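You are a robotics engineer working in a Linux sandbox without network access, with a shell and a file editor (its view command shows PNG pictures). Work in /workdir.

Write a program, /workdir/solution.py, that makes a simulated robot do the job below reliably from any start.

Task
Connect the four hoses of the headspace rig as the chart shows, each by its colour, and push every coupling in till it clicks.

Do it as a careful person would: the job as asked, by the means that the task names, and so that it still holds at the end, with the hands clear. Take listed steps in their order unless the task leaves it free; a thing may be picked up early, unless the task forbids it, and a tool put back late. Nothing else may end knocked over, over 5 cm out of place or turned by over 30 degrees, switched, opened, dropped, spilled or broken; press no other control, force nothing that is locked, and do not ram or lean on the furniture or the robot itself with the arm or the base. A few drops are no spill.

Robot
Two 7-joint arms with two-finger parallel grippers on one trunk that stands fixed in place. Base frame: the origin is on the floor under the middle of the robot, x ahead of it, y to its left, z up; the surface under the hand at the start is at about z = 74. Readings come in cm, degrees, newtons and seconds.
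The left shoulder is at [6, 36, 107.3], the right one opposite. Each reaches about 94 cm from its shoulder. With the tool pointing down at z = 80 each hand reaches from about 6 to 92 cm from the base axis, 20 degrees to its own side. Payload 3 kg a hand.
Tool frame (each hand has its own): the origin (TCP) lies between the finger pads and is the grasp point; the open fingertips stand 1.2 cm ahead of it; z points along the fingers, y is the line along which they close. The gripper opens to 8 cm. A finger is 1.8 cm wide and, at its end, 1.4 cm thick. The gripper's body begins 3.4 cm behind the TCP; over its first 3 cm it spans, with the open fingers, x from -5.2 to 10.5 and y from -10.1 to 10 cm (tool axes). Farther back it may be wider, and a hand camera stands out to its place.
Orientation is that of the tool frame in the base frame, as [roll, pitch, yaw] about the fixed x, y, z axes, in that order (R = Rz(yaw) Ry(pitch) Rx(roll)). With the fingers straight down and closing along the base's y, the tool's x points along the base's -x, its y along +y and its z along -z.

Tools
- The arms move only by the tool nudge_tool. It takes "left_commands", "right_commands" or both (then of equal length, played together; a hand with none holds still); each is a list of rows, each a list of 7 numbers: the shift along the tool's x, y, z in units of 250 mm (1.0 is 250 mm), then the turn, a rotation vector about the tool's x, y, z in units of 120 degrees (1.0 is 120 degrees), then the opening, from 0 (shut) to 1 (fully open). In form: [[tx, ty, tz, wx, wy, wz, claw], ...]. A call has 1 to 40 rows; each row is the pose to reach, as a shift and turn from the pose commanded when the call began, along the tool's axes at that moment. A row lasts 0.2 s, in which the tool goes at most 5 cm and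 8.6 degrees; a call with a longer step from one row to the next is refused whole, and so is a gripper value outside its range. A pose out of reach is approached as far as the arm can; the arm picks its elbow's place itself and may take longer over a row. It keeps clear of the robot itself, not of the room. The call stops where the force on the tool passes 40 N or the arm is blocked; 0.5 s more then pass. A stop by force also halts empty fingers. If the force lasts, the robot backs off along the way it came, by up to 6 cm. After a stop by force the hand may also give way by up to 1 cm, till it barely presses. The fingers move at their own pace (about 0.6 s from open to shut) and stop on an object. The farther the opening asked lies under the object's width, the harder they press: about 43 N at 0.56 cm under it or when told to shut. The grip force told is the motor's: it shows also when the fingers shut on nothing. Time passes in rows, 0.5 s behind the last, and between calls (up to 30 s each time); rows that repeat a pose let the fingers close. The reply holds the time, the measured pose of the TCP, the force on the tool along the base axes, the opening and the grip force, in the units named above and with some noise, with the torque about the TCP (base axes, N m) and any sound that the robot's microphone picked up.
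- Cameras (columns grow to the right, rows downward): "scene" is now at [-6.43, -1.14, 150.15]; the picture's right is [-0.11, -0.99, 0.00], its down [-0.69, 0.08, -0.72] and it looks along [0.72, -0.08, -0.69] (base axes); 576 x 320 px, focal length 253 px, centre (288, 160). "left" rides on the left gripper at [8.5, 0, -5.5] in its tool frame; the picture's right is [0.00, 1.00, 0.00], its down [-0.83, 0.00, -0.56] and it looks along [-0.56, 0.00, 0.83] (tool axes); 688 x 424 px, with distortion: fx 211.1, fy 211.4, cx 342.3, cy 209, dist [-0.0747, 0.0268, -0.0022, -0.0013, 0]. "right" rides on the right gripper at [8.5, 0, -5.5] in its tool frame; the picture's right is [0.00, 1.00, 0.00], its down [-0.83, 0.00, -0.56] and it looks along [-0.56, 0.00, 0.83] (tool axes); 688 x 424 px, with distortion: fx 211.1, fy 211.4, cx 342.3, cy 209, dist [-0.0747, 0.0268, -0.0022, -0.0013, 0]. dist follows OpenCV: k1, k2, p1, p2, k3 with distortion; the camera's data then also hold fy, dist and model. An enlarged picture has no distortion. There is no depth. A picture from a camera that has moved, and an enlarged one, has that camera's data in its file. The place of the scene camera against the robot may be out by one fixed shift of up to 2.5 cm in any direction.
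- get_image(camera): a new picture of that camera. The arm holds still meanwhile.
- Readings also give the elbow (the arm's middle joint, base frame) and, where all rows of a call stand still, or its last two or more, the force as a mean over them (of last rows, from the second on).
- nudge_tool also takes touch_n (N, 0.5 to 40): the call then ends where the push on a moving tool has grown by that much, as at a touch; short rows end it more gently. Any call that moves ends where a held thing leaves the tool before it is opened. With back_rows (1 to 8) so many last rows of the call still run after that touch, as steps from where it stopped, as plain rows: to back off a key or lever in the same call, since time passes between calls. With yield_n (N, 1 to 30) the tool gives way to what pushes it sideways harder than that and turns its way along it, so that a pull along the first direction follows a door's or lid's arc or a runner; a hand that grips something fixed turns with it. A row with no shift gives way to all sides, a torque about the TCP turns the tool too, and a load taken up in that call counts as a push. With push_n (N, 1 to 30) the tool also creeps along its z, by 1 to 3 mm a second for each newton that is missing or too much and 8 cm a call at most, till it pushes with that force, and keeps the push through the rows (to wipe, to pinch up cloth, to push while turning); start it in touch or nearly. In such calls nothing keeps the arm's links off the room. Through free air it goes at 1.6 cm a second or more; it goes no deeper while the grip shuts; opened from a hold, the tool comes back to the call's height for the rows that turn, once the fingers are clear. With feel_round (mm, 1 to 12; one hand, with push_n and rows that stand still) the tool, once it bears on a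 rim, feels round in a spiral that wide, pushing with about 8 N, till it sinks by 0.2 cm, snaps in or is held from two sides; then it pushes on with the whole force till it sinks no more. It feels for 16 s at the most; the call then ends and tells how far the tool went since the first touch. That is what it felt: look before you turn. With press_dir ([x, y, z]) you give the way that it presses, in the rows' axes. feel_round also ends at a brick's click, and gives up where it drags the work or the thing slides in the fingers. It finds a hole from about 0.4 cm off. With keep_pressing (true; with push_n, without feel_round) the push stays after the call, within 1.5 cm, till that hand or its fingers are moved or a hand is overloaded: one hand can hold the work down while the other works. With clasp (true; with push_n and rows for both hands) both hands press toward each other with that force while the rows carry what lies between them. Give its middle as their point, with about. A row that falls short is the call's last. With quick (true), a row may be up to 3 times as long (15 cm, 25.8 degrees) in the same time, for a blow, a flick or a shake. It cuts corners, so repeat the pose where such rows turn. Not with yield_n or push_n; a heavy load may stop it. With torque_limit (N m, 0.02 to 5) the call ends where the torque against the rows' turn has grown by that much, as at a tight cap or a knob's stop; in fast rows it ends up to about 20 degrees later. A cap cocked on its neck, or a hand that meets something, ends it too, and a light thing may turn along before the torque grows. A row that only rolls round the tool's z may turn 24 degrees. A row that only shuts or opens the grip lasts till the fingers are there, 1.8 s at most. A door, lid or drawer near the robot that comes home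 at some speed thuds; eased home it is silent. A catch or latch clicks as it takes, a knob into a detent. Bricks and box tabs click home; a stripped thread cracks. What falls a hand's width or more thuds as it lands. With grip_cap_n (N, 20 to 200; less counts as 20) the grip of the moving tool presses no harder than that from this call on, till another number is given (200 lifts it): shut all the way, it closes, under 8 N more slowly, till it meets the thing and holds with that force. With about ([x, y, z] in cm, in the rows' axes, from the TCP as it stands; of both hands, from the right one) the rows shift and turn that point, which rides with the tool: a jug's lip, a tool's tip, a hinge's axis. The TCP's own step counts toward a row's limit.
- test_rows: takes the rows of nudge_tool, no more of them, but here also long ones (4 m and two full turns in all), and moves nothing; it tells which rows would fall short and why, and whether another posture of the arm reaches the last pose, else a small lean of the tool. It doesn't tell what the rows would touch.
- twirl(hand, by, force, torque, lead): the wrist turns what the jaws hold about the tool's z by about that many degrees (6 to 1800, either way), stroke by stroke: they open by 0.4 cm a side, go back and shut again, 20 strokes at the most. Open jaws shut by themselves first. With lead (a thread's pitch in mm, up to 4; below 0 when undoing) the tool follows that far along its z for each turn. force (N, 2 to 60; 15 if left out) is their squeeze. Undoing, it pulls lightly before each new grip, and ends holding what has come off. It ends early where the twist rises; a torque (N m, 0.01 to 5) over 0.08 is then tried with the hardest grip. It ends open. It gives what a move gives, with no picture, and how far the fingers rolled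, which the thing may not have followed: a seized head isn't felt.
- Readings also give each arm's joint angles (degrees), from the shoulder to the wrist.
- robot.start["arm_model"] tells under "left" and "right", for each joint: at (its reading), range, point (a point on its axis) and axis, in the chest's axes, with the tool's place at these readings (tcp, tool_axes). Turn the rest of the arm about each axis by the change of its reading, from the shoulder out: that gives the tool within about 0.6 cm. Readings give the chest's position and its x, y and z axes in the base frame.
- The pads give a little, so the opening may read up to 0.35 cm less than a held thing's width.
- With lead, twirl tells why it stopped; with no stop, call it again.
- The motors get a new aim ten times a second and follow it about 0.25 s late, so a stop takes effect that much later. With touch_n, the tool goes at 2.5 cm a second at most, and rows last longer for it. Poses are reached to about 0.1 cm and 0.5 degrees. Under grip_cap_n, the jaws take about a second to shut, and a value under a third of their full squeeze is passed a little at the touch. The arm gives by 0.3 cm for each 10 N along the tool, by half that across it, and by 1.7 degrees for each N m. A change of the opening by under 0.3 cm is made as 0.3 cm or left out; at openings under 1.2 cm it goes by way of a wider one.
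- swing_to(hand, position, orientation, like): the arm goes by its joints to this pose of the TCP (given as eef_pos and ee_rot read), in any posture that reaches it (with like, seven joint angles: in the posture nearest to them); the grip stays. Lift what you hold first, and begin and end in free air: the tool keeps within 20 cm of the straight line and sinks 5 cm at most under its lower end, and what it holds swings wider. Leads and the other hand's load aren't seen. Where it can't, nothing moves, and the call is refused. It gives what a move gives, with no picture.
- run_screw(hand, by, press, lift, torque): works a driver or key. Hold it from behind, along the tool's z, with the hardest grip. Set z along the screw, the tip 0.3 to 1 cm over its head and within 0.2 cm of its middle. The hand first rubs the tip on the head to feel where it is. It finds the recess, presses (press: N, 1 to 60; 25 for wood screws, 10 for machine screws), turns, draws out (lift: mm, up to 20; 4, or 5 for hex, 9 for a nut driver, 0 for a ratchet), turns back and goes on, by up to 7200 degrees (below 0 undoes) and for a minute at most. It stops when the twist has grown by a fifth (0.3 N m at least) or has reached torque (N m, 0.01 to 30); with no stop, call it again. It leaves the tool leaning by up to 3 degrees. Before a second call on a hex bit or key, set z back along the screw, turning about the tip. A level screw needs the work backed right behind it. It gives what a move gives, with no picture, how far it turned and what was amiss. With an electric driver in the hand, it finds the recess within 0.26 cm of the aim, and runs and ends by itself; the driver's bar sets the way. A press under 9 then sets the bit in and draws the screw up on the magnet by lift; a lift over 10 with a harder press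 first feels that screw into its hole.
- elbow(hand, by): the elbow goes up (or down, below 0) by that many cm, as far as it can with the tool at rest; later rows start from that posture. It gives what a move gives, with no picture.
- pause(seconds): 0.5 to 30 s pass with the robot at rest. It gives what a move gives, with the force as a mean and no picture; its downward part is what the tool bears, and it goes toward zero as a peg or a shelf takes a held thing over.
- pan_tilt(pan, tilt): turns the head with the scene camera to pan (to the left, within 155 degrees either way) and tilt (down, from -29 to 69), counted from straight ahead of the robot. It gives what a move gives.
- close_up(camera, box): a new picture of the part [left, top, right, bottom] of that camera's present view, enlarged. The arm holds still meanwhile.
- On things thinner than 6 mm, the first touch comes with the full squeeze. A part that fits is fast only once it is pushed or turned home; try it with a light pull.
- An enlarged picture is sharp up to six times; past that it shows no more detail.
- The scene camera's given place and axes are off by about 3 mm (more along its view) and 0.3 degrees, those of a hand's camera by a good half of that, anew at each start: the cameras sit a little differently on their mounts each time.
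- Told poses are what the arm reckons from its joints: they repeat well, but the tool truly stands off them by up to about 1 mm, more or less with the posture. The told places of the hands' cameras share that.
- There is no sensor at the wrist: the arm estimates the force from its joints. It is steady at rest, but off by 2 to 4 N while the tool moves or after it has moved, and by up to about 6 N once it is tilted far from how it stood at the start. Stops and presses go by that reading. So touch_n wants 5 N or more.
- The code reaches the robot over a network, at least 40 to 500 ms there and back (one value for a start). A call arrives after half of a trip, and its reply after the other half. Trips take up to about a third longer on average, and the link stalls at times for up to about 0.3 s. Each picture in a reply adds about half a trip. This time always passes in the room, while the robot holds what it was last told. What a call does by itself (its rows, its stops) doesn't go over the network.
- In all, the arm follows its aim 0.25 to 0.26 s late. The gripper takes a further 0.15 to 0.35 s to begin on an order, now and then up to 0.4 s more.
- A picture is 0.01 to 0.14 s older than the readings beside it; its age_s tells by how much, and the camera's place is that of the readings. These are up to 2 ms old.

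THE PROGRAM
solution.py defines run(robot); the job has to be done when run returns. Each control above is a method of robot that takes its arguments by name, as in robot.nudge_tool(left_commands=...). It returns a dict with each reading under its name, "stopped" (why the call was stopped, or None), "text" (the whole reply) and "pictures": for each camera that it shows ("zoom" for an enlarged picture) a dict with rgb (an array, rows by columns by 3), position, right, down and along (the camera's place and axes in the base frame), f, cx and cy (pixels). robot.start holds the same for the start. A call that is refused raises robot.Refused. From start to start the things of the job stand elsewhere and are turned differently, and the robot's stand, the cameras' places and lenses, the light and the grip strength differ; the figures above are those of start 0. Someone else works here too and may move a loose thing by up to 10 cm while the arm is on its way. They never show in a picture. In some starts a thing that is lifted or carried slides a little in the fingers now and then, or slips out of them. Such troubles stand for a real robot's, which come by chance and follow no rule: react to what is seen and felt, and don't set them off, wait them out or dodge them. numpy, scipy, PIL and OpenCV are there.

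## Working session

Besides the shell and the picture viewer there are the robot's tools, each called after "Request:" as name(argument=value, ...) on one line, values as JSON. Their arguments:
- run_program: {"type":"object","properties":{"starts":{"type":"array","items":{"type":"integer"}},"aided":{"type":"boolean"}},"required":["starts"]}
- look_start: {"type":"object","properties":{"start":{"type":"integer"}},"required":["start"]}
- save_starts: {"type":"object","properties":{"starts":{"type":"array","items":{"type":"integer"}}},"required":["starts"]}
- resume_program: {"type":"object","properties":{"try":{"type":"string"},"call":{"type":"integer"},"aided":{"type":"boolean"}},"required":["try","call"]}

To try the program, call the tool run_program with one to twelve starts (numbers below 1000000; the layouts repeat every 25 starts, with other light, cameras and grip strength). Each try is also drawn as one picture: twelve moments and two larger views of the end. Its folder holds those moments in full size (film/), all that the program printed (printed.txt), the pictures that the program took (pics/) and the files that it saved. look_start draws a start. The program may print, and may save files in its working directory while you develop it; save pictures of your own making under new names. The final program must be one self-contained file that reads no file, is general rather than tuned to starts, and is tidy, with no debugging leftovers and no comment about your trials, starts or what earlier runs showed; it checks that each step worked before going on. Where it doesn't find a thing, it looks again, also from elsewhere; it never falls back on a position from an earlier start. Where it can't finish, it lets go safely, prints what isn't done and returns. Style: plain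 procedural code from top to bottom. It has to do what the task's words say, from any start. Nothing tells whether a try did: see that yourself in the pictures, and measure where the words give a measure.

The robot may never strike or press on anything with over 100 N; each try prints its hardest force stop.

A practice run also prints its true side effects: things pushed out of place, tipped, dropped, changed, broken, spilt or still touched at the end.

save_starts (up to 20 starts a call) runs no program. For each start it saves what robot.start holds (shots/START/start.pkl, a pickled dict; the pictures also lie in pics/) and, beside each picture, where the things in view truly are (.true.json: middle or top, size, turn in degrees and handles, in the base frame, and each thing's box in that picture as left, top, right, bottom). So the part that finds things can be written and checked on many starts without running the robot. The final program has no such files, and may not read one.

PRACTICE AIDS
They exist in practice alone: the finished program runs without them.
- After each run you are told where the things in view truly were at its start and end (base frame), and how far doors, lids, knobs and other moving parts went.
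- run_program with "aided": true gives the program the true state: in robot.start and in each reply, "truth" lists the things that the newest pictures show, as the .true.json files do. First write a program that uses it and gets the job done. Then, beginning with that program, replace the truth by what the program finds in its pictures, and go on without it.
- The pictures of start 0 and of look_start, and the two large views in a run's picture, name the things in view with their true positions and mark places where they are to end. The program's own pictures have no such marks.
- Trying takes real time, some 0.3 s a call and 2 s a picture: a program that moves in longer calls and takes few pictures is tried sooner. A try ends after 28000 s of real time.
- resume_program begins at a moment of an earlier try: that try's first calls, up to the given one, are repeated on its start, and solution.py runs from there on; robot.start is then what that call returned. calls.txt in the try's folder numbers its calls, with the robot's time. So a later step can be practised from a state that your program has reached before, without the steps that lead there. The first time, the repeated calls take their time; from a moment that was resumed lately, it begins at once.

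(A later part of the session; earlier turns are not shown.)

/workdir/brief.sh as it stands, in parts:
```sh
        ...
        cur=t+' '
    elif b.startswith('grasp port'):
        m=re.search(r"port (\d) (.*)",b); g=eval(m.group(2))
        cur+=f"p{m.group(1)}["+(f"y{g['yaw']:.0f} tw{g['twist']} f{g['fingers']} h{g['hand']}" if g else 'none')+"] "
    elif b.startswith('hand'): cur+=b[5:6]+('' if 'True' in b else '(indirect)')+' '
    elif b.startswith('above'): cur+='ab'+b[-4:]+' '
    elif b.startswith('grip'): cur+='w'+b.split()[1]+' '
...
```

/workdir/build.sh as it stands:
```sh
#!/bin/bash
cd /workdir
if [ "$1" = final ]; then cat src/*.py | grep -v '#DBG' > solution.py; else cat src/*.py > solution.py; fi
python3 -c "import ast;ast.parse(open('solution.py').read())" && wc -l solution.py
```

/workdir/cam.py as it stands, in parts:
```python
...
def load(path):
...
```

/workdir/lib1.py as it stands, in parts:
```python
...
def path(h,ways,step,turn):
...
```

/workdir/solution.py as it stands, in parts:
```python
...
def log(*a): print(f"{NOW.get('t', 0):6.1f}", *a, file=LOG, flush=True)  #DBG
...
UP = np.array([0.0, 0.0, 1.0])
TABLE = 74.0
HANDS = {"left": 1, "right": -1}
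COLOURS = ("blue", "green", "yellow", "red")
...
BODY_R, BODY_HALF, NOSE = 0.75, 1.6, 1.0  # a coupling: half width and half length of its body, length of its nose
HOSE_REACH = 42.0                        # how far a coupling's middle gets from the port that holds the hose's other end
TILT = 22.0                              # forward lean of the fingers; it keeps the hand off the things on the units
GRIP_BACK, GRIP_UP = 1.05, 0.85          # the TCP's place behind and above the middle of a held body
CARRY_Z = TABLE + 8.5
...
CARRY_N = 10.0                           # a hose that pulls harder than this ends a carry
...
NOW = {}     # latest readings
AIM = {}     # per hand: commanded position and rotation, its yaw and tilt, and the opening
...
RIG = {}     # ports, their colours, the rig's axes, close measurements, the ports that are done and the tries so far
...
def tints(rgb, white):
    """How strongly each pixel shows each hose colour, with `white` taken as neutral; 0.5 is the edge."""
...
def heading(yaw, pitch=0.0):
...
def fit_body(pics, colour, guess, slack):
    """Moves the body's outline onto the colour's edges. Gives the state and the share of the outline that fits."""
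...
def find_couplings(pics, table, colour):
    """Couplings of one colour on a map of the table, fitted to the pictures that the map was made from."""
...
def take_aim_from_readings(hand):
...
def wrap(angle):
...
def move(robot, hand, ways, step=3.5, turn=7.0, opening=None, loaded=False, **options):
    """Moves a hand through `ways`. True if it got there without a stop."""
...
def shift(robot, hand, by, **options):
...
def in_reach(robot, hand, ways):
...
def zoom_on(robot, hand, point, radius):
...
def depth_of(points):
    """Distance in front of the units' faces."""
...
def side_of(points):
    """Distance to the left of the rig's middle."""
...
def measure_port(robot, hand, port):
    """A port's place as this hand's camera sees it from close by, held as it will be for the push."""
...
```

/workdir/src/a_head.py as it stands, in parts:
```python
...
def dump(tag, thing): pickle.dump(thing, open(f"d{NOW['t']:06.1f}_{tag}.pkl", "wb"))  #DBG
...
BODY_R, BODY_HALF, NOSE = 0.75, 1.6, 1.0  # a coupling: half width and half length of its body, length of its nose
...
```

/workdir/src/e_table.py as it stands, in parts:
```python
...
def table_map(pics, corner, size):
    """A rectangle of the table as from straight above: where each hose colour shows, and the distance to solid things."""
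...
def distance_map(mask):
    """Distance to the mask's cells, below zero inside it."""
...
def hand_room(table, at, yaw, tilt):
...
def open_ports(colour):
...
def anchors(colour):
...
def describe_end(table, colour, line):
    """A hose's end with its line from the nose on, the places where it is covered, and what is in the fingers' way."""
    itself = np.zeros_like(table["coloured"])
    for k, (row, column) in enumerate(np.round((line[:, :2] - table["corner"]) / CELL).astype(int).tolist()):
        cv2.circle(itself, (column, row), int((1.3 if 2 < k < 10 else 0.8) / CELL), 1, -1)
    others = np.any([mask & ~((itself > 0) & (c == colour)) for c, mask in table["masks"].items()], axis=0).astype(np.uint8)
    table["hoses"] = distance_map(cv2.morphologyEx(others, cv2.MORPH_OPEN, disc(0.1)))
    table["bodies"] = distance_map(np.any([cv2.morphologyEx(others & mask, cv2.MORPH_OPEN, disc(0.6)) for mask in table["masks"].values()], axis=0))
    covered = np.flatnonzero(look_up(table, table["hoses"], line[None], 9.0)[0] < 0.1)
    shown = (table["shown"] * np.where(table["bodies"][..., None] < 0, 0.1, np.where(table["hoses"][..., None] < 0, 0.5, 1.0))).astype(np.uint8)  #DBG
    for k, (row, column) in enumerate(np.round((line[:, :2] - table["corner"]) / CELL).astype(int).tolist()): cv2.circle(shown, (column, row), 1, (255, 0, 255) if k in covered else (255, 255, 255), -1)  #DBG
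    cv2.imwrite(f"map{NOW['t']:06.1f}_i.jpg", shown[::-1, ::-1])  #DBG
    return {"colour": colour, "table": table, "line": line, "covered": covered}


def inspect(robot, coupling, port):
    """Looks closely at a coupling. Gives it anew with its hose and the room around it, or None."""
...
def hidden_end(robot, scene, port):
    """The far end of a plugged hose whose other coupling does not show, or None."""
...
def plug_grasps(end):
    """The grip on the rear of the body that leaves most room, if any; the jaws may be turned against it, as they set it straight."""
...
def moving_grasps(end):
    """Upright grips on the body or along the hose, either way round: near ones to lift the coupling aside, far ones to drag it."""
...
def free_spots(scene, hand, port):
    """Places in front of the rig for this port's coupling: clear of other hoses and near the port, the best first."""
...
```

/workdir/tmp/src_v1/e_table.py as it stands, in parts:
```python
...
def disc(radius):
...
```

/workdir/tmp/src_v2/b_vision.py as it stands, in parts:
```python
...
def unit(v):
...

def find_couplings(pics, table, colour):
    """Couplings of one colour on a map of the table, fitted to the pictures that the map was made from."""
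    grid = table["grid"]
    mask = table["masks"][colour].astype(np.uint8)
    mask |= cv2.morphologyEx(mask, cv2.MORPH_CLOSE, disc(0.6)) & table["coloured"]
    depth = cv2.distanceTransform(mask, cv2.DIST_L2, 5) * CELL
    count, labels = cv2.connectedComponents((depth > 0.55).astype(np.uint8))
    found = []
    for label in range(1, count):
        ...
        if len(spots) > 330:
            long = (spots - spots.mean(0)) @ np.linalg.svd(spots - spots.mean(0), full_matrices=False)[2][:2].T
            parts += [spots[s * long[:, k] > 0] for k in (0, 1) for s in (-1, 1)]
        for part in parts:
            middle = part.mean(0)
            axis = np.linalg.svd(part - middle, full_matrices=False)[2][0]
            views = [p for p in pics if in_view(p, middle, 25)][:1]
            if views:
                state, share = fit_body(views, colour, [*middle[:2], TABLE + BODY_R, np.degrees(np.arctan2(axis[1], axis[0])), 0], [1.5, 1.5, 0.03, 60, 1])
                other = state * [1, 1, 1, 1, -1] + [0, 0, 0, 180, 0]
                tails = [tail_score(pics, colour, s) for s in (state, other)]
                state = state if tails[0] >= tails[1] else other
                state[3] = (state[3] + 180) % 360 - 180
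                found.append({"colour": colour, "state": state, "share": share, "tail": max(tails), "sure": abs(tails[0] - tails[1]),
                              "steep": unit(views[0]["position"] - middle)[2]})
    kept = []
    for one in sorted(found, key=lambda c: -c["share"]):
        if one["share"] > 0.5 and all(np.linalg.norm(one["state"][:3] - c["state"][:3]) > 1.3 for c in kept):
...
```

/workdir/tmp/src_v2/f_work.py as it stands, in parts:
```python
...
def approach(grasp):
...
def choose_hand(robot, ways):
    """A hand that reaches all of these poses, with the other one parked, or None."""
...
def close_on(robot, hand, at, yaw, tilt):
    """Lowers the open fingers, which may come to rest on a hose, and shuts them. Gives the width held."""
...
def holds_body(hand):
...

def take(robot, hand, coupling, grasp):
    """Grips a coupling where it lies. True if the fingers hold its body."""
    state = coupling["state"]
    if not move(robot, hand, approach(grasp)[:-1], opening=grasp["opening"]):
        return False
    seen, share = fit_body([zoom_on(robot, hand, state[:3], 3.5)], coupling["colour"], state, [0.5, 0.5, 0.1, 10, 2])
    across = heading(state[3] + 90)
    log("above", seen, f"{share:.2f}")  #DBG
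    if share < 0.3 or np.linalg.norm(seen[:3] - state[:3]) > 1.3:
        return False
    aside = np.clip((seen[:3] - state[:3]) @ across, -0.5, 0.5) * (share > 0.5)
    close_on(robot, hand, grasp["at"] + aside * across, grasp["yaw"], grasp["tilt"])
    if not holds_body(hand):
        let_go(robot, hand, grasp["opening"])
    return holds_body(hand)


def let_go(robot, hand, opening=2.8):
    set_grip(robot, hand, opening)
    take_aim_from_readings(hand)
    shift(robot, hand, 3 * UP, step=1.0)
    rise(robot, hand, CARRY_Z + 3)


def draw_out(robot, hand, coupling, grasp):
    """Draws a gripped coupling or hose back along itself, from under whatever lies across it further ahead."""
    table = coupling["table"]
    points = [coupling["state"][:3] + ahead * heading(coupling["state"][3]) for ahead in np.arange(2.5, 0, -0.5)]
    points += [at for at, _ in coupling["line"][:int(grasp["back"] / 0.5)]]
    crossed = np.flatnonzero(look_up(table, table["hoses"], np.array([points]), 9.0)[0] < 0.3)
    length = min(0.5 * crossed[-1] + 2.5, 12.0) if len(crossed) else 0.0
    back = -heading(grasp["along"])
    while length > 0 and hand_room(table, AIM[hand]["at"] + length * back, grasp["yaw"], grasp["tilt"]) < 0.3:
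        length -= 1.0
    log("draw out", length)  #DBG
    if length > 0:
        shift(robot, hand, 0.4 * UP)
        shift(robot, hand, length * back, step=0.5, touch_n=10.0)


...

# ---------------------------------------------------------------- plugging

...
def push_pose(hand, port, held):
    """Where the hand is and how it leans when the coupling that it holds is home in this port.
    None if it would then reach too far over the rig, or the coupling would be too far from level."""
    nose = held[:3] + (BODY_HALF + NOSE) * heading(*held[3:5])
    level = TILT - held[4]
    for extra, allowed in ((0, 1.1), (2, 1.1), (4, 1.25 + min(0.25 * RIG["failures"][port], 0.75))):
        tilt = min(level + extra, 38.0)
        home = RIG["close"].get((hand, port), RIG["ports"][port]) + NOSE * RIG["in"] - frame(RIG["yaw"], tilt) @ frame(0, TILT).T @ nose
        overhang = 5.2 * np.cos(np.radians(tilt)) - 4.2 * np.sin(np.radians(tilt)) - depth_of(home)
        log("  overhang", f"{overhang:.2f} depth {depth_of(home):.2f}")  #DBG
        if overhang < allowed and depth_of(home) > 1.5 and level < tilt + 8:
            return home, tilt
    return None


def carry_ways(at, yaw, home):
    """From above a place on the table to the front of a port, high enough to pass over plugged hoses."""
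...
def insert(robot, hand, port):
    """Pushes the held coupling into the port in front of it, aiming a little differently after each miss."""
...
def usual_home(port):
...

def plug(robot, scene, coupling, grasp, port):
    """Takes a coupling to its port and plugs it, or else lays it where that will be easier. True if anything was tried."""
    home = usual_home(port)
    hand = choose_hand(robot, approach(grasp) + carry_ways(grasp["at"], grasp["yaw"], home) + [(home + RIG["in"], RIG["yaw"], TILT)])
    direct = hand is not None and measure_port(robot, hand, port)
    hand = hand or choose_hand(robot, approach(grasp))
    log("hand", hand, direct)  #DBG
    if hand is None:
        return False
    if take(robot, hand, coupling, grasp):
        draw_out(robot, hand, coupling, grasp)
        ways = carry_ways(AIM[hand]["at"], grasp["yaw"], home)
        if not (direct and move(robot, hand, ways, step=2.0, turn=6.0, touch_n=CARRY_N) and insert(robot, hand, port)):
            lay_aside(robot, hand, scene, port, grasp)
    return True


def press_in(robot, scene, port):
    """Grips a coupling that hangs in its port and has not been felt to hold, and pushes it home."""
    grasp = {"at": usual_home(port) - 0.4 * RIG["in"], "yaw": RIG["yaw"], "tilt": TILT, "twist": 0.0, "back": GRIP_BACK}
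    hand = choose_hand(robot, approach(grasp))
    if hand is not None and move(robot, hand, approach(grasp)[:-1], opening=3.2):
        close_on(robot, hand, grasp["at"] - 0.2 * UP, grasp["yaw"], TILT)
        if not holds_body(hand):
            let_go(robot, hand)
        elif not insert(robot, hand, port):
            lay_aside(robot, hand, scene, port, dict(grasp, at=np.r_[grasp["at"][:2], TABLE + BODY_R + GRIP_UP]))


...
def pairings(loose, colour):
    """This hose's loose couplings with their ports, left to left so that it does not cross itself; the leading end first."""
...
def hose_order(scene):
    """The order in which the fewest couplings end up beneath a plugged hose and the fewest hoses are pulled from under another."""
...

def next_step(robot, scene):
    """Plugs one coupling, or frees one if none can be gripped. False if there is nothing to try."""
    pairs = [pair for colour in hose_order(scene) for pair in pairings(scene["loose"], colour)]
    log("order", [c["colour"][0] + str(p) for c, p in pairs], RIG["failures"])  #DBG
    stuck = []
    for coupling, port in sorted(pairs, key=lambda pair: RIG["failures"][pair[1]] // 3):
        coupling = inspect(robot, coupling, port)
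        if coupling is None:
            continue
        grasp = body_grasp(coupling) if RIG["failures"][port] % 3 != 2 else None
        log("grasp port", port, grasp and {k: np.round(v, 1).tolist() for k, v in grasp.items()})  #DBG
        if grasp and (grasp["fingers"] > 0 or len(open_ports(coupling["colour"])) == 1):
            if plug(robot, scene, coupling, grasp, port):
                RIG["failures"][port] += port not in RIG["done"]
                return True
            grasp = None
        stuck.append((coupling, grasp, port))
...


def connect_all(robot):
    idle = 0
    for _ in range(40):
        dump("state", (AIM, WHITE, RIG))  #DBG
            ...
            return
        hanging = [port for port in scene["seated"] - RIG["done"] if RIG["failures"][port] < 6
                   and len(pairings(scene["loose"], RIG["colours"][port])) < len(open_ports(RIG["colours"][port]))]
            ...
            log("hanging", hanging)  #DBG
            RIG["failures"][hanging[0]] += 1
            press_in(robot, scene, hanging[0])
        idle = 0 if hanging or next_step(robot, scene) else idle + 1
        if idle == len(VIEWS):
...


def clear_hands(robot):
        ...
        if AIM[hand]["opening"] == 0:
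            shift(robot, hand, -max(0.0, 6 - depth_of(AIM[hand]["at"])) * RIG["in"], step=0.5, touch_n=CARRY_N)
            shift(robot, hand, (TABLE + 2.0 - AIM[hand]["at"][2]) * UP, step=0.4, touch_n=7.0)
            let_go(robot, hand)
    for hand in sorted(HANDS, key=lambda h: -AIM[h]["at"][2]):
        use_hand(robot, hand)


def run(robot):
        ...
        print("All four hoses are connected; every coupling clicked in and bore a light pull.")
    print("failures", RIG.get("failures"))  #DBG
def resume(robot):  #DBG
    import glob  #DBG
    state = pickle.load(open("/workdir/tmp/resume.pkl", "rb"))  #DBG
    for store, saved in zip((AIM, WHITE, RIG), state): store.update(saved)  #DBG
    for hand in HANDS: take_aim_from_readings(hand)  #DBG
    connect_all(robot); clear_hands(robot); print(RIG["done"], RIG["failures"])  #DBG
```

View /workdir/tmp/m.png

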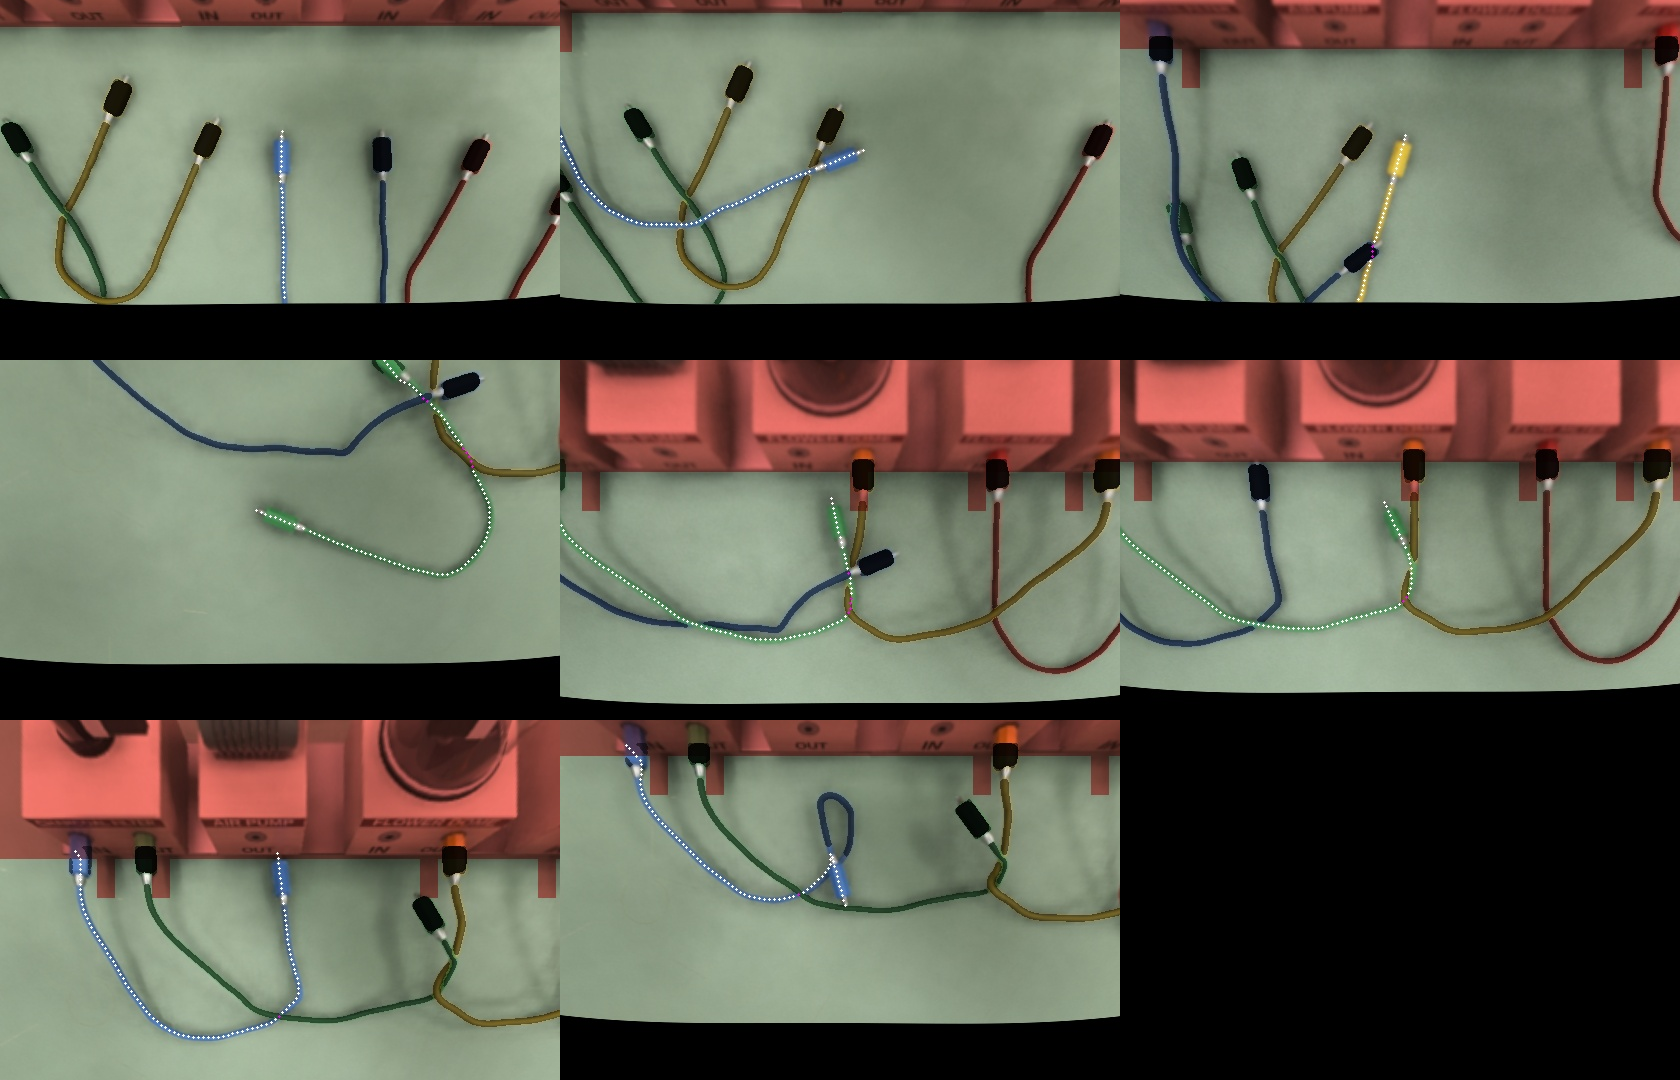

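```bash
cd /workdir && python3 - <<'EOF'
p='src/e_table.py'; s=open(p).read()
old=s[s.index('    others = np.any([mask & ~((itself > 0)'):s.index('    covered = np.flatnonzero')]
new='''    others = [(mask & ~((itself > 0) & (c == colour))).astype(np.uint8) for c, mask in table["masks"].items()]
    bodies = np.any([cv2.morphologyEx(mask, cv2.MORPH_CLOSE, disc(1.2)) & cv2.dilate(cv2.morphologyEx(mask, cv2.MORPH_OPEN, disc(0.6)), disc(1.3))
                     for mask in others], axis=0) & (itself == 0)
    table["hoses"] = distance_map(cv2.morphologyEx(np.max(others, axis=0), cv2.MORPH_OPEN, disc(0.1)) | bodies)
    table["bodies"] = distance_map(bodies)
'''
s=s.replace(old,new)
open(p,'w').write(s)

p='src/f_work.py'; s=open(p).read()
a=s.index('def take('); b=s.index('def let_go(')
s=s[:a]+'''def sight(robot, hand, end):
    """Where a coupling is, judged from the hand close above it; it may lie or hang above the table. None if it is gone."""
    state = end["state"]
    upward = (end["seen_from"] - state[:3]) / (end["seen_from"] - state[:3])[2]
    pic = zoom_on(robot, hand, state[:3] + 0.8 * UP, 4.2)
    best = (0.35, None)
    for height in np.arange(0, 4.3, 0.7):
        guess = np.r_[state[:3] + height * upward, state[3:]]
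        seen, share = fit_body([pic], end["colour"], guess, [0.3, 0.3, 0.6, 10, 8])
        astray = np.linalg.norm((seen[:3] - state[:3] - (seen[2] - state[2]) * upward)[:2])
        log("  sight", seen, f"{share:.2f} {astray:.2f}")  #DBG
        best = max(best, (share - 0.25 * max(0.0, astray - 0.4) - 0.01 * height, seen), key=lambda b: b[0])
        if best[0] > 0.8:
            break
    log("above", best[1], f"{best[0]:.2f}")  #DBG
    return best[1]


def take(robot, hand, end, grasp):
    """Grips a coupling or its hose where it lies. True if the fingers hold it."""
    if not move(robot, hand, approach(grasp)[:-1], opening=grasp["opening"]):
        return False
    at, on_body = grasp["at"], grasp["back"] < BODY_HALF
    if on_body:
        seen = sight(robot, hand, end)
        if seen is None:
            return False
        off, across = seen[:3] - end["state"][:3], heading(grasp["along"] + 90)
        off[2] -= grasp["back"] * np.sin(np.radians(seen[4]))
        at = at + (off if off[2] > 0.7 else np.clip(off @ across, -0.6, 0.6) * across)
    width = close_on(robot, hand, at, grasp["yaw"], grasp["tilt"])
    if holds_body(hand) if on_body else width > 0.15:
        return True
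    let_go(robot, hand, grasp["opening"])
    return False


'''+s[b:]
a=s.index('def draw_out('); b=s.index('# ---------------------------------------------------------------- plugging')
s=s[:a]+'''def within_hose(port, at, back):
    """True if a grip this far behind the port's coupling can get to a place, as the hose's other end may be plugged."""
    return all(np.linalg.norm(at - anchor) < HOSE_REACH - back - 2 for anchor in anchors(RIG["colours"][port]))


def covered_ahead(end, grasp):
    """The indices of the places on the line, between the nose and a grip, where another hose lies on top."""
    return end["covered"][end["covered"] < 5 + 2 * grasp["back"]]


def draw_out(robot, hand, end, grasp, port):
    """Draws what the hand holds away, low over the table, till the coupling is out from under whatever covers it."""
    covered = covered_ahead(end, grasp)
    if not len(covered) and grasp["use"] != "drag":
        return
    start, last = AIM[hand]["at"], max(covered, default=0)
    need = max(0.5 * last + 2.5, 9.0 * (grasp["use"] == "drag"))
    best = (0.0, start)
    for turn in range(-100, 101, 20):
        for length in np.arange(1.0, 28):
            to = start - length * heading(grasp["along"] + turn)
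            if (hand_room(end["table"], to, grasp["yaw"], grasp["tilt"]) < 0.3 or depth_of(to) > 40
                    or abs(side_of(to)) > max(abs(side_of(start)), side_of(RIG["ports"][0]) + 2)):
                break
            gain = np.linalg.norm(to - end["line"][last]) - np.linalg.norm(start - end["line"][last])
            if within_hose(port, to, grasp["back"]):
                best = max(best, (min(gain, need) - 0.1 * length - abs(turn) / 40 + 0.05 * (depth_of(to) - depth_of(start)), to), key=lambda b: b[0])
    log("draw out", need, best[1] - start, f"{np.linalg.norm(best[1] - start):.1f}")  #DBG
    lift = (0.4 if grasp["back"] < BODY_HALF else 1.5) * UP
    move(robot, hand, [(start + lift, grasp["yaw"], grasp["tilt"]), (best[1] + lift, grasp["yaw"], grasp["tilt"])], step=0.5, touch_n=CARRY_N + 2)


def set_down(robot, hand, height):
    """Lowers what the hand may still hold, clear of the rig, and lets go."""
    if NOW[hand + "_width"] > 0.15:
        shift(robot, hand, -max(0.0, 6 - depth_of(AIM[hand]["at"])) * RIG["in"], step=0.5, touch_n=CARRY_N)
        shift(robot, hand, (height - AIM[hand]["at"][2]) * UP, step=0.4, touch_n=7.0)
    let_go(robot, hand)


def lay_aside(robot, hand, scene, port, grasp):
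    """Lays a coupling on a free place in front of the rig, turned toward it as far as may be; one that dangles is trailed out."""
    aim = AIM[hand]
    backward = abs(wrap(grasp["twist"])) > 90
    yaw = RIG["yaw"] + (np.copysign(110.0, aim["yaw"] - RIG["yaw"]) if backward else 0.0)
    ahead = heading(yaw + 180 * backward)
    start = np.r_[aim["at"][:2], CARRY_Z] - max(0.0, 7 - depth_of(aim["at"])) * RIG["in"]
    places = [spot - grasp["back"] * ahead for spot in free_spots(scene, hand, port)]
    for place in [p for p in places if depth_of(p) > 14.5 and within_hose(port, p, grasp["back"] + 3) and NOW[hand + "_width"] > 0.15][:8]:
        over = place + (CARRY_Z - TABLE) * UP + max(0.0, grasp["back"] - BODY_HALF) * ahead
        ways = [(start, aim["yaw"], aim["tilt"]), (over, aim["yaw"], grasp["tilt"]), (over, yaw, grasp["tilt"]), (place + 3.5 * UP, yaw, grasp["tilt"])]
        if in_reach(robot, hand, ways):
            log("lay aside", place, yaw)  #DBG
            move(robot, hand, ways, step=2.0, turn=6.0, touch_n=CARRY_N)
            break
    set_down(robot, hand, grasp["at"][2] + 0.4)


def move_aside(robot, scene, end, grasp, port):
    """Moves a coupling to where it can be gripped for plugging. True if anything was tried."""
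    hand = choose_hand(robot, approach(grasp))
    if hand is not None and take(robot, hand, end, grasp):
        draw_out(robot, hand, end, grasp, port)
        if grasp["use"] == "drag":
            set_down(robot, hand, grasp["at"][2] + 0.4)
        else:
            lay_aside(robot, hand, scene, port, grasp)
    return hand is not None


'''+s[b:]
s=s.replace('min(0.25 * RIG["failures"][port], 0.75)','min(0.25 * (len(RIG["tries"][port]) - 1), 0.75)')
a=s.index('def plug('); b=s.index('def press_in(')
s=s[:a]+'''def plug(robot, scene, end, grasp, port):
    """Takes a coupling to its port and plugs it, or else lays it where that will be easier. True if anything was tried."""
    home = usual_home(port)
    hand = choose_hand(robot, approach(grasp) + carry_ways(grasp["at"], grasp["yaw"], home) + [(home + RIG["in"], RIG["yaw"], TILT)])
    log("hand", hand, hand is not None)  #DBG
    if hand is None or not measure_port(robot, hand, port):
        return move_aside(robot, scene, end, grasp, port)
    if take(robot, hand, end, grasp):
        draw_out(robot, hand, end, grasp, port)
        carried = move(robot, hand, carry_ways(AIM[hand]["at"], grasp["yaw"], home), step=2.0, turn=6.0, touch_n=CARRY_N)
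        grasp["snagged"] = holds_body(hand) and not carried
        if not (carried and insert(robot, hand, port)):
            lay_aside(robot, hand, scene, port, grasp)
    return True


'''+s[b:]
s=s.replace('''"twist": 0.0, "back": GRIP_BACK}
''','''"twist": 0.0, "back": GRIP_BACK, "use": "press"}
    RIG["tries"][port].append(grasp)
''')
a=s.index('def next_step('); b=s.index('def connect_all(')
s=s[:a]+'''def promise(end, grasp, port):
    """How much a grip promises: less for what has been tried, and after a snag more for threading the hose out."""
    tries = RIG["tries"][port]
    same = [t for t in tries if t["use"] == grasp["use"]]
    score = grasp["score"] - 1.0 * len(same) - 2.5 * sum(np.linalg.norm(t["at"] - grasp["at"]) < 2 for t in same)
    if tries and tries[-1].get("snagged"):
        score += 3.0 * (grasp["use"] != "plug" and len(covered_ahead(end, grasp)) > 0) - 3.0 * (grasp["use"] == "plug")
    return score


def next_step(robot, scene, search):
    """Plugs one coupling, or frees one if none can be gripped well. False if there is nothing to try."""
    pairs = [pair for colour in hose_order(scene) for pair in pairings(scene["loose"], colour)]
    if search:
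        pairs += [(None, open_ports(c)[0]) for c in COLOURS if len(open_ports(c)) == 1]
    log("order", [RIG["colours"][p][0] + str(p) for c, p in pairs], [len(t) for t in RIG["tries"]])  #DBG
    options, looks = [], 0
    for coupling, port in sorted(pairs, key=lambda pair: len(RIG["tries"][pair[1]]) // 4):
        end = inspect(robot, coupling, port) if coupling else hidden_end(robot, scene, port)
        grasps = (plug_grasps(end) if "state" in end else []) + moving_grasps(end) if end else []
        options += [(promise(end, grasp, port) - 0.5 * looks, end, grasp, port) for grasp in grasps]
        looks += bool(grasps)
        log("options port", port, " ".join(f"{g['use']}({g['back']:.1f},y{g['yaw']:.0f},f{g['fingers']:.1f},{promise(end, g, port):.1f})" for g in sorted(grasps, key=lambda g: -promise(end, g, port))[:3]))  #DBG
        if grasps and (looks == 3 or len(open_ports(end["colour"])) == 1 or max(o[0] for o in options) > 7.2):
            break
    for _, end, grasp, port in sorted(options, key=lambda o: -o[0])[:10]:
        RIG["tries"][port].append(grasp)
        log("try port", port, grasp["use"], f"{grasp['back']:.1f}", grasp["at"], f"{grasp['yaw']:.0f}")  #DBG
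        if (plug if grasp["use"] == "plug" else move_aside)(robot, scene, end, grasp, port):
            return True
    return False


'''+s[b:]
s=s.replace('''if RIG["failures"][port] < 6''','''if len(RIG["tries"][port]) < 12''')
s=s.replace('''            RIG["failures"][hanging[0]] += 1\n''','')
s=s.replace('next_step(robot, scene) else idle + 1','next_step(robot, scene, idle > 1) else idle + 1').replace('for _ in range(40):','for _ in range(60):')
s=s.replace('''            shift(robot, hand, -max(0.0, 6 - depth_of(AIM[hand]["at"])) * RIG["in"], step=0.5, touch_n=CARRY_N)
            shift(robot, hand, (TABLE + 2.0 - AIM[hand]["at"][2]) * UP, step=0.4, touch_n=7.0)
            let_go(robot, hand)
''','''            set_down(robot, hand, TABLE + 2.0)
''')
s=s.replace('''print("failures", RIG.get("failures"))''','''print("tries", [len(t) for t in RIG.get("tries", [])])''')
s=s.replace('''    state = pickle.load(open("/workdir/tmp/resume.pkl", "rb"))  #DBG
''','''    state = min(pickle.load(open("/workdir/tmp/resume.pkl", "rb")).items(), key=lambda kv: abs(kv[0] - NOW["t"]))[1]  #DBG
''').replace('''    for hand in HANDS: take_aim_from_readings(hand)  #DBG
''','''    for hand in HANDS: take_aim_from_readings(hand)  #DBG
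    RIG.setdefault("tries", [[] for _ in range(8)])  #DBG
''').replace('print(RIG["done"], RIG["failures"])','print(RIG["done"], [len(t) for t in RIG["tries"]])')
open(p,'w').write(s)

s=open('brief.sh').read()
a=s.index("    elif b.startswith('grasp port')"); b=s.index("    elif b.startswith('hand')")
s=s[:a]+'''    elif b.startswith('options port'): cur+='p'+b.split()[2]+'['+' '.join(b.split()[3:4])+'] '
    elif b.startswith('try port'): cur+='>'+b.split()[2]+b.split()[3]+b.split()[4]+' '
'''+s[b:]
s=s.replace("cur+='ab'+b[-4:]+' '","cur+='ab'+b[-4:]+('z'+re.search(r'\\[(.*?)\\]',b).group(1).split()[2] if '[' in b else 'None')+' '")
open('brief.sh','w').write(s)
EOF
./build.sh; grep -n failures solution.py
cat > tmp/x.py <<'EOF'
import sys,pickle,glob,os
os.chdir('/workdir/tmp'); sys.path.insert(0,'/workdir')
import solution as S, numpy as np
d='/workdir/runs/015_start32'; f=d+'/d0756.6_inspect_right.pkl'
st=[x for x in sorted(glob.glob(d+'/d*_state.pkl')) if x<f][-1]
A,W,R=pickle.load(open(st,'rb')); S.RIG.update(R); S.NOW['t']=0
pics=pickle.load(open(f,'rb'))
for p in pics: p['tints']=S.tints(p['rgb'],W['right'])
t=S.table_map(pics,np.array([70,-5])-28,(56,56))
fb=S.fit_body
def g(*a):
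    r=fb(*a); print(r); return r
S.fit_body=g
print(S.find_couplings(pics,t,'green'))
EOF
python3 tmp/x.py; grep -n "43[0-9]\.\|54[0-3]\.\|750\." runs/015_start32/calls.txt | head -24; ls runs/015_start32/*state* | tr '\n' ' '
```

```text
1267 solution.py
(array([68.54, -5.04, 74.75, 24.51, -0.16]), np.float64(0.5625))
(array([76.07, 22.51, 74.75,  6.51,  0.1 ]), np.float64(0.75))
[{'colour': 'green', 'state': array([76.07, 22.51, 74.75,  6.51,  0.1 ]), 'share': np.float64(0.75), 'tail': np.float64(0.6666666666666666), 'sure': np.float64(0.6666666666666666), 'steep': np.float64(0.7163519786014176)}, {'colour': 'green', 'state': array([68.54, -5.04, 74.75, 24.51, -0.16]), 'share': np.float64(0.5625), 'tail': np.float64(1.0), 'sure': np.float64(1.125), 'steep': np.float64(0.9839238039361972)}]
267:267 430.1 s nudge_tool
268:268 431.8 s nudge_tool
269:269 434.6 s nudge_tool
270:270 434.8 s close_up
271:271 435.0 s get_image
272:272 435.5 s close_up
273:273 435.7 s get_image
274:274 438.5 s nudge_tool
344:344 543.0 s nudge_tool
345:345 543.1 s close_up
346:346 543.3 s get_image
347:347 543.8 s close_up
482:482 750.3 s nudge_tool
483:483 750.4 s close_up
484:484 750.6 s get_image
runs/015_start32/d0010.9_state.pkl runs/015_start32/d0071.1_state.pkl runs/015_start32/d0099.9_state.pkl runs/015_start32/d0122.6_state.pkl runs/015_start32/d0168.6_state.pkl runs/015_start32/d0216.4_state.pkl runs/015_start32/d0264.1_state.pkl runs/015_start32/d0325.2_state.pkl runs/015_start32/d0377.7_state.pkl runs/015_start32/d0429.1_state.pkl runs/015_start32/d0465.5_state.pkl runs/015_start32/d0500.1_state.pkl runs/015_start32/d0537.1_state.pkl runs/015_start32/d0574.5_state.pkl runs/015_start32/d0591.1_state.pkl runs/015_start32/d0617.2_state.pkl runs/015_start32/d0658.3_state.pkl runs/015_start32/d0693.1_state.pkl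 runs/015_start32/d0744.7_state.pkl runs/015_start32/d0756.6_state.pkl runs/015_start32/d0767.0_state.pkl runs/015_start32/d0772.7_state.pkl 
```

```bash
cd /workdir && python3 - <<'EOF'
p='src/b_vision.py'; s=open(p).read()
old=s[s.index("                state, share = fit_body(views, colour, [*middle[:2]"):s.index("                other = state * [1, 1, 1, 1, -1]")]
s=s.replace(old,"                state, share = fit_on_map(views[0], colour, [*middle[:2], TABLE + BODY_R, np.degrees(np.arctan2(axis[1], axis[0])), 0])\n")
s=s.replace('''def find_couplings(pics, table, colour):''','''def fit_on_map(pic, colour, guess):
    """Fits a body that lies on the table; one that fits better in the air is given where it shows against the table."""
    state, share = fit_body([pic], colour, guess, [1.5, 1.5, 0.03, 60, 1])
    if 0.3 < share < 0.7:
        raised, better = fit_body([pic], colour, np.r_[state[:3] + 2.5 * unit(pic["position"] - state[:3]), state[3:]], [1.0, 1.0, 1.0, 60, 10])
        if better - 0.15 > share:
            ray = raised[:3] - pic["position"]
            return np.r_[pic["position"] + ray * (state[2] - pic["position"][2]) / ray[2], raised[3], 0], better - 0.15
    return state, share


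def find_couplings(pics, table, colour):''')
open(p,'w').write(s)
import pickle,glob
pickle.dump({float(f.split('/d')[-1][:6]):pickle.load(open(f,'rb')) for f in glob.glob('runs/015_start32/d*_state.pkl')},open('tmp/resume.pkl','wb'))
EOF
./build.sh; python3 tmp/x.py | cut -c1-200; grep -E " (429.1|744.7|71.1) s" runs/015_start32/calls.txt; python3 t7.py 015_start32:85:blue 015_start31:328:green 2>&1 | tail -4; ls runs/015_start31/*insp* | tr '\n' ' '
```

```text
1278 solution.py
(array([68.54, -5.04, 74.75, 24.51, -0.16]), np.float64(0.5625))
(array([68.16, -4.67, 78.07, 30.24,  1.54]), np.float64(0.921875))
(array([76.07, 22.51, 74.75,  6.51,  0.1 ]), np.float64(0.75))
[{'colour': 'green', 'state': array([68.69, -4.95, 74.75, 30.24,  0.  ]), 'share': np.float64(0.771875), 'tail': np.float64(0.8888888888888888), 'sure': np.float64(0.8888888888888888), 'steep': np.flo
44 71.1 s nudge_tool
266 429.1 s nudge_tool
479 744.7 s nudge_tool
  File "/workdir/t7.py", line 7, in <module>
    f=glob.glob(f'{d}/d{int(t):04d}*inspect*')[0]; hand=f.split('_')[-1][:-4]
      ~~~~~~~~~~~~~~~~~~~~~~~~~~~~~~~~~~~~~~~~^^^
IndexError: list index out of range
runs/015_start31/d0021.8_inspect_right.pkl runs/015_start31/d0082.5_inspect_right.pkl runs/015_start31/d0132.8_inspect_right.pkl runs/015_start31/d0180.3_inspect_right.pkl runs/015_start31/d0226.5_inspect_right.pkl runs/015_start31/d0280.8_inspect_right.pkl runs/015_start31/d0327.3_inspect_right.pkl runs/015_start31/d0372.1_inspect_right.pkl runs/015_start31/d0379.5_inspect_left.pkl runs/015_start31/d0424.9_inspect_right.pkl runs/015_start31/d0469.2_inspect_right.pkl runs/015_start31/d0506.6_inspect_right.pkl 
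```

Request:
resume_program(try="015_start32", call=266, aided=true)

```text
start 32: the program ran to its end; ended at 635 s after 135 calls; force stops 0; side effects: none; picture: runs/016_start32/film.png
truly, at the start (base frame, cm): blue hose middle [50.7, -14.0, 74.4]; blue hose coupling middle [62.4, -8.7, 74.7], turned -89.0 degrees; blue hose coupling middle [62.6, -18.7, 74.7], turned -89.0 degrees; green hose middle [51.4, 15.5, 74.5]; green hose coupling middle [58.8, 26.1, 74.7], turned -58.0 degrees; green hose coupling middle [64.1, 17.6, 74.8], turned -59.0 degrees; yellow hose middle [55.4, 8.0, 74.5]; yellow hose coupling middle [68.3, 7.7, 74.7], turned -114.0 degrees; yellow hose coupling middle [64.1, -1.4, 74.7], turned -115.0 degrees; red hose middle [49.6, -27.2, 74.4]; red hose coupling middle [62.4, -28.1, 74.7], turned -116.0 degrees; red hose coupling middle [58.0, -37.0, 74.7], turned -116.0 degrees
truly, at the end (base frame, cm): blue hose middle [63.6, 15.8, 75.9]; blue hose coupling middle [74.3, 25.3, 78.1], turned -89.0 degrees; blue hose coupling middle [74.3, 10.0, 78.1], turned -89.0 degrees; green hose middle [63.6, 8.9, 76.5]; green hose coupling middle [74.4, 19.6, 78.2], turned -89.0 degrees; green hose coupling middle [74.4, -1.7, 78.2], turned -90.0 degrees; yellow hose middle [63.9, -17.3, 76.2]; yellow hose coupling middle [74.3, -7.2, 78.1], turned -93.0 degrees; yellow hose coupling middle [74.3, -28.7, 78.2], turned -92.0 degrees; red hose middle [62.9, -26.6, 76.1]; red hose coupling middle [74.4, -19.0, 78.2], turned -90.0 degrees; red hose coupling middle [74.3, -34.3, 78.2], turned -91.0 degrees; leather sleeve middle [55.0, -57.5, 75.8], turned -90.0 degrees; gold shoulder plate middle [52.0, -65.5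, 74.6], turned -90.0 degrees; square flacon middle [65.0, -56.5, 78.5], turned -90.0 degrees; blue neck insert middle [61.0, -65.5, 74.7], turned -90.0 degrees
{0, 1, 2, 3, 4, 5, 6, 7} [0, 0, 2, 3, 0, 0, 0, 0]
```

Request:
resume_program(try="015_start32", call=479, aided=true)

```text
start 32: the program ran to its end; ended at 899 s after 102 calls; force stops 0; side effects: none; picture: runs/017_start32/film.png
truly, at the start (base frame, cm): blue hose middle [50.7, -14.0, 74.4]; blue hose coupling middle [62.4, -8.7, 74.7], turned -89.0 degrees; blue hose coupling middle [62.6, -18.7, 74.7], turned -89.0 degrees; green hose middle [51.4, 15.5, 74.5]; green hose coupling middle [58.8, 26.1, 74.7], turned -58.0 degrees; green hose coupling middle [64.1, 17.6, 74.8], turned -59.0 degrees; yellow hose middle [55.4, 8.0, 74.5]; yellow hose coupling middle [68.3, 7.7, 74.7], turned -114.0 degrees; yellow hose coupling middle [64.1, -1.4, 74.7], turned -115.0 degrees; red hose middle [49.6, -27.2, 74.4]; red hose coupling middle [62.4, -28.1, 74.7], turned -116.0 degrees; red hose coupling middle [58.0, -37.0, 74.7], turned -116.0 degrees
truly, at the end (base frame, cm): blue hose middle [67.4, 14.8, 76.7]; blue hose coupling middle [74.3, 25.2, 78.2], turned -87.0 degrees; blue hose coupling middle [74.4, 10.0, 78.2], turned -91.0 degrees; green hose middle [64.0, 9.2, 76.1]; green hose coupling middle [74.3, 19.6, 78.1], turned -89.0 degrees; green hose coupling middle [74.3, -1.7, 78.2], turned -90.0 degrees; yellow hose middle [63.9, -16.8, 76.4]; yellow hose coupling middle [74.2, -7.3, 78.1], turned -91.0 degrees; yellow hose coupling middle [74.3, -28.6, 78.2], turned -92.0 degrees; red hose middle [62.9, -26.6, 76.1]; red hose coupling middle [74.4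, -19.0, 78.2], turned -90.0 degrees; red hose coupling middle [74.3, -34.3, 78.2], turned -91.0 degrees; leather sleeve middle [55.0, -57.5, 75.8], turned -90.0 degrees; gold shoulder plate middle [52.0, -65.5, 74.6], turned -90.0 degrees; square flacon middle [65.0, -56.5, 78.5], turned -90.0 degrees; blue neck insert middle [61.0, -65.5, 74.7], turned -90.0 degrees
{0, 1, 2, 3, 4, 5, 6, 7} [0, 0, 0, 4, 0, 0, 0, 0]
```

```bash
cd /workdir && ./brief.sh runs/016_start32 runs/017_start32; grep -h -E "draw out|STOP|sight" runs/016_start32/log.txt runs/017_start32/log.txt | sed 's/the force on the tool changed by as much as was asked; the commanded pose now lies on the row.s line, as far along as the tool got//' | cut -c1-150; python3 maps.py runs/016_start32; cp tmp/m.png tmp/m1.png; python3 maps.py runs/017_start32; python3 -c "
import cv2,numpy as np
cv2.imwrite('tmp/m.png',np.vstack([cv2.imread('tmp/m1.png'),cv2.imread('tmp/m.png')]))"
```

```text
== runs/016_start32
434.7 SHORT p2[plug(0.8,y-48,f-0.4,6.5)] >2plug0.8 l ab0.83z75.6 w0.0 
463.8 p3[drag(36.0,y1,f0.4,1.5)] >3drag36.0 STOP:touch w0.0 
494.2 p3[lift(4.0,y34,f-0.4,-0.2)] >3lift4.0 w0.4 lay STOP:touch 
527.2 p2[plug(0.8,y-67,f-0.2,3.0)] >2plug0.8 l ab0.84z76.25 w1.39 H(0.9,-1.4,-2|0.60) o0.79 F22c pull-0.03 DONE 
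580.4 p3[plug(1.1,y0,f5.2,10.0)] >3plug1.1 r ab0.86z74.78 w1.39 H(1.0,-0.8,0|0.61) o0.67 F27c pull0.01 DONE 
628.2 
== runs/017_start32
749.7 p3[plug(1.1,y43,f-0.2,6.5)] >3plug1.1 r ab0.74z77.89 w0.0 
776.1 p3[drag(11.0,y-82,f2.1,3.9)] >3drag11.0 w0.38 draw13.0 
812.5 p3[lift(4.0,y33,f0.9,5.6)] >3lift4.0 w0.4 lay 
849.8 p3[plug(1.1,y-1,f3.5,9.0)] >3plug1.1 r ab0.84z75.04 w1.4 H(1.0,-0.5,-8|0.55) o-0.26 F22c pull-0.10 DONE 
892.3 
 446.8   sight [ 67.13  -9.4   75.6  -68.22  -2.63] 0.83 0.37
 483.0 STOP left stopped in row 9 (left hand):  [65.86 18.27 75.81] aim [65.73 18.25 75.3 ] F [1.4 2.  3.7]
 513.6 STOP right stopped in row 4 (right hand):  [67.22 -6.18 79.74] aim [52.11 -2.18 77.5 ] F [ 2.3  1.1 -5. ]
 543.8   sight [ 65.18  -9.    75.75 -71.36   4.6 ] 0.48 0.24
 543.8   sight [ 65.24  -9.1   76.25 -66.31  -2.7 ] 0.84 0.33
 594.2   sight [71.33  0.67 74.78 -9.76  1.29] 0.86 0.02
 761.1   sight [68.51 -4.98 74.75 42.68 -0.  ] 0.00 0.00
 761.1   sight [68.41 -4.93 75.45 42.68 -0.  ] 0.00 0.00
 761.1   sight [68.3  -4.88 76.15 42.68 -0.  ] 0.00 0.00
 761.1   sight [68.01 -4.45 77.24 36.26 -5.58] 0.34 0.37
 761.1   sight [68.31 -4.5  77.89 34.69 -5.66] 0.77 0.37
 761.1   sight [68.32 -4.48 77.89 34.67 -4.63] 0.73 0.39
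 761.1   sight [68.03 -4.81 78.61 37.84 -1.18] 0.28 0.15
 792.0 draw out 12.5 [-1.88 12.86  0.  ] 13.0
 860.1   sight [62.8  -1.71 75.04  1.8  -9.18] 0.84 0.00
```

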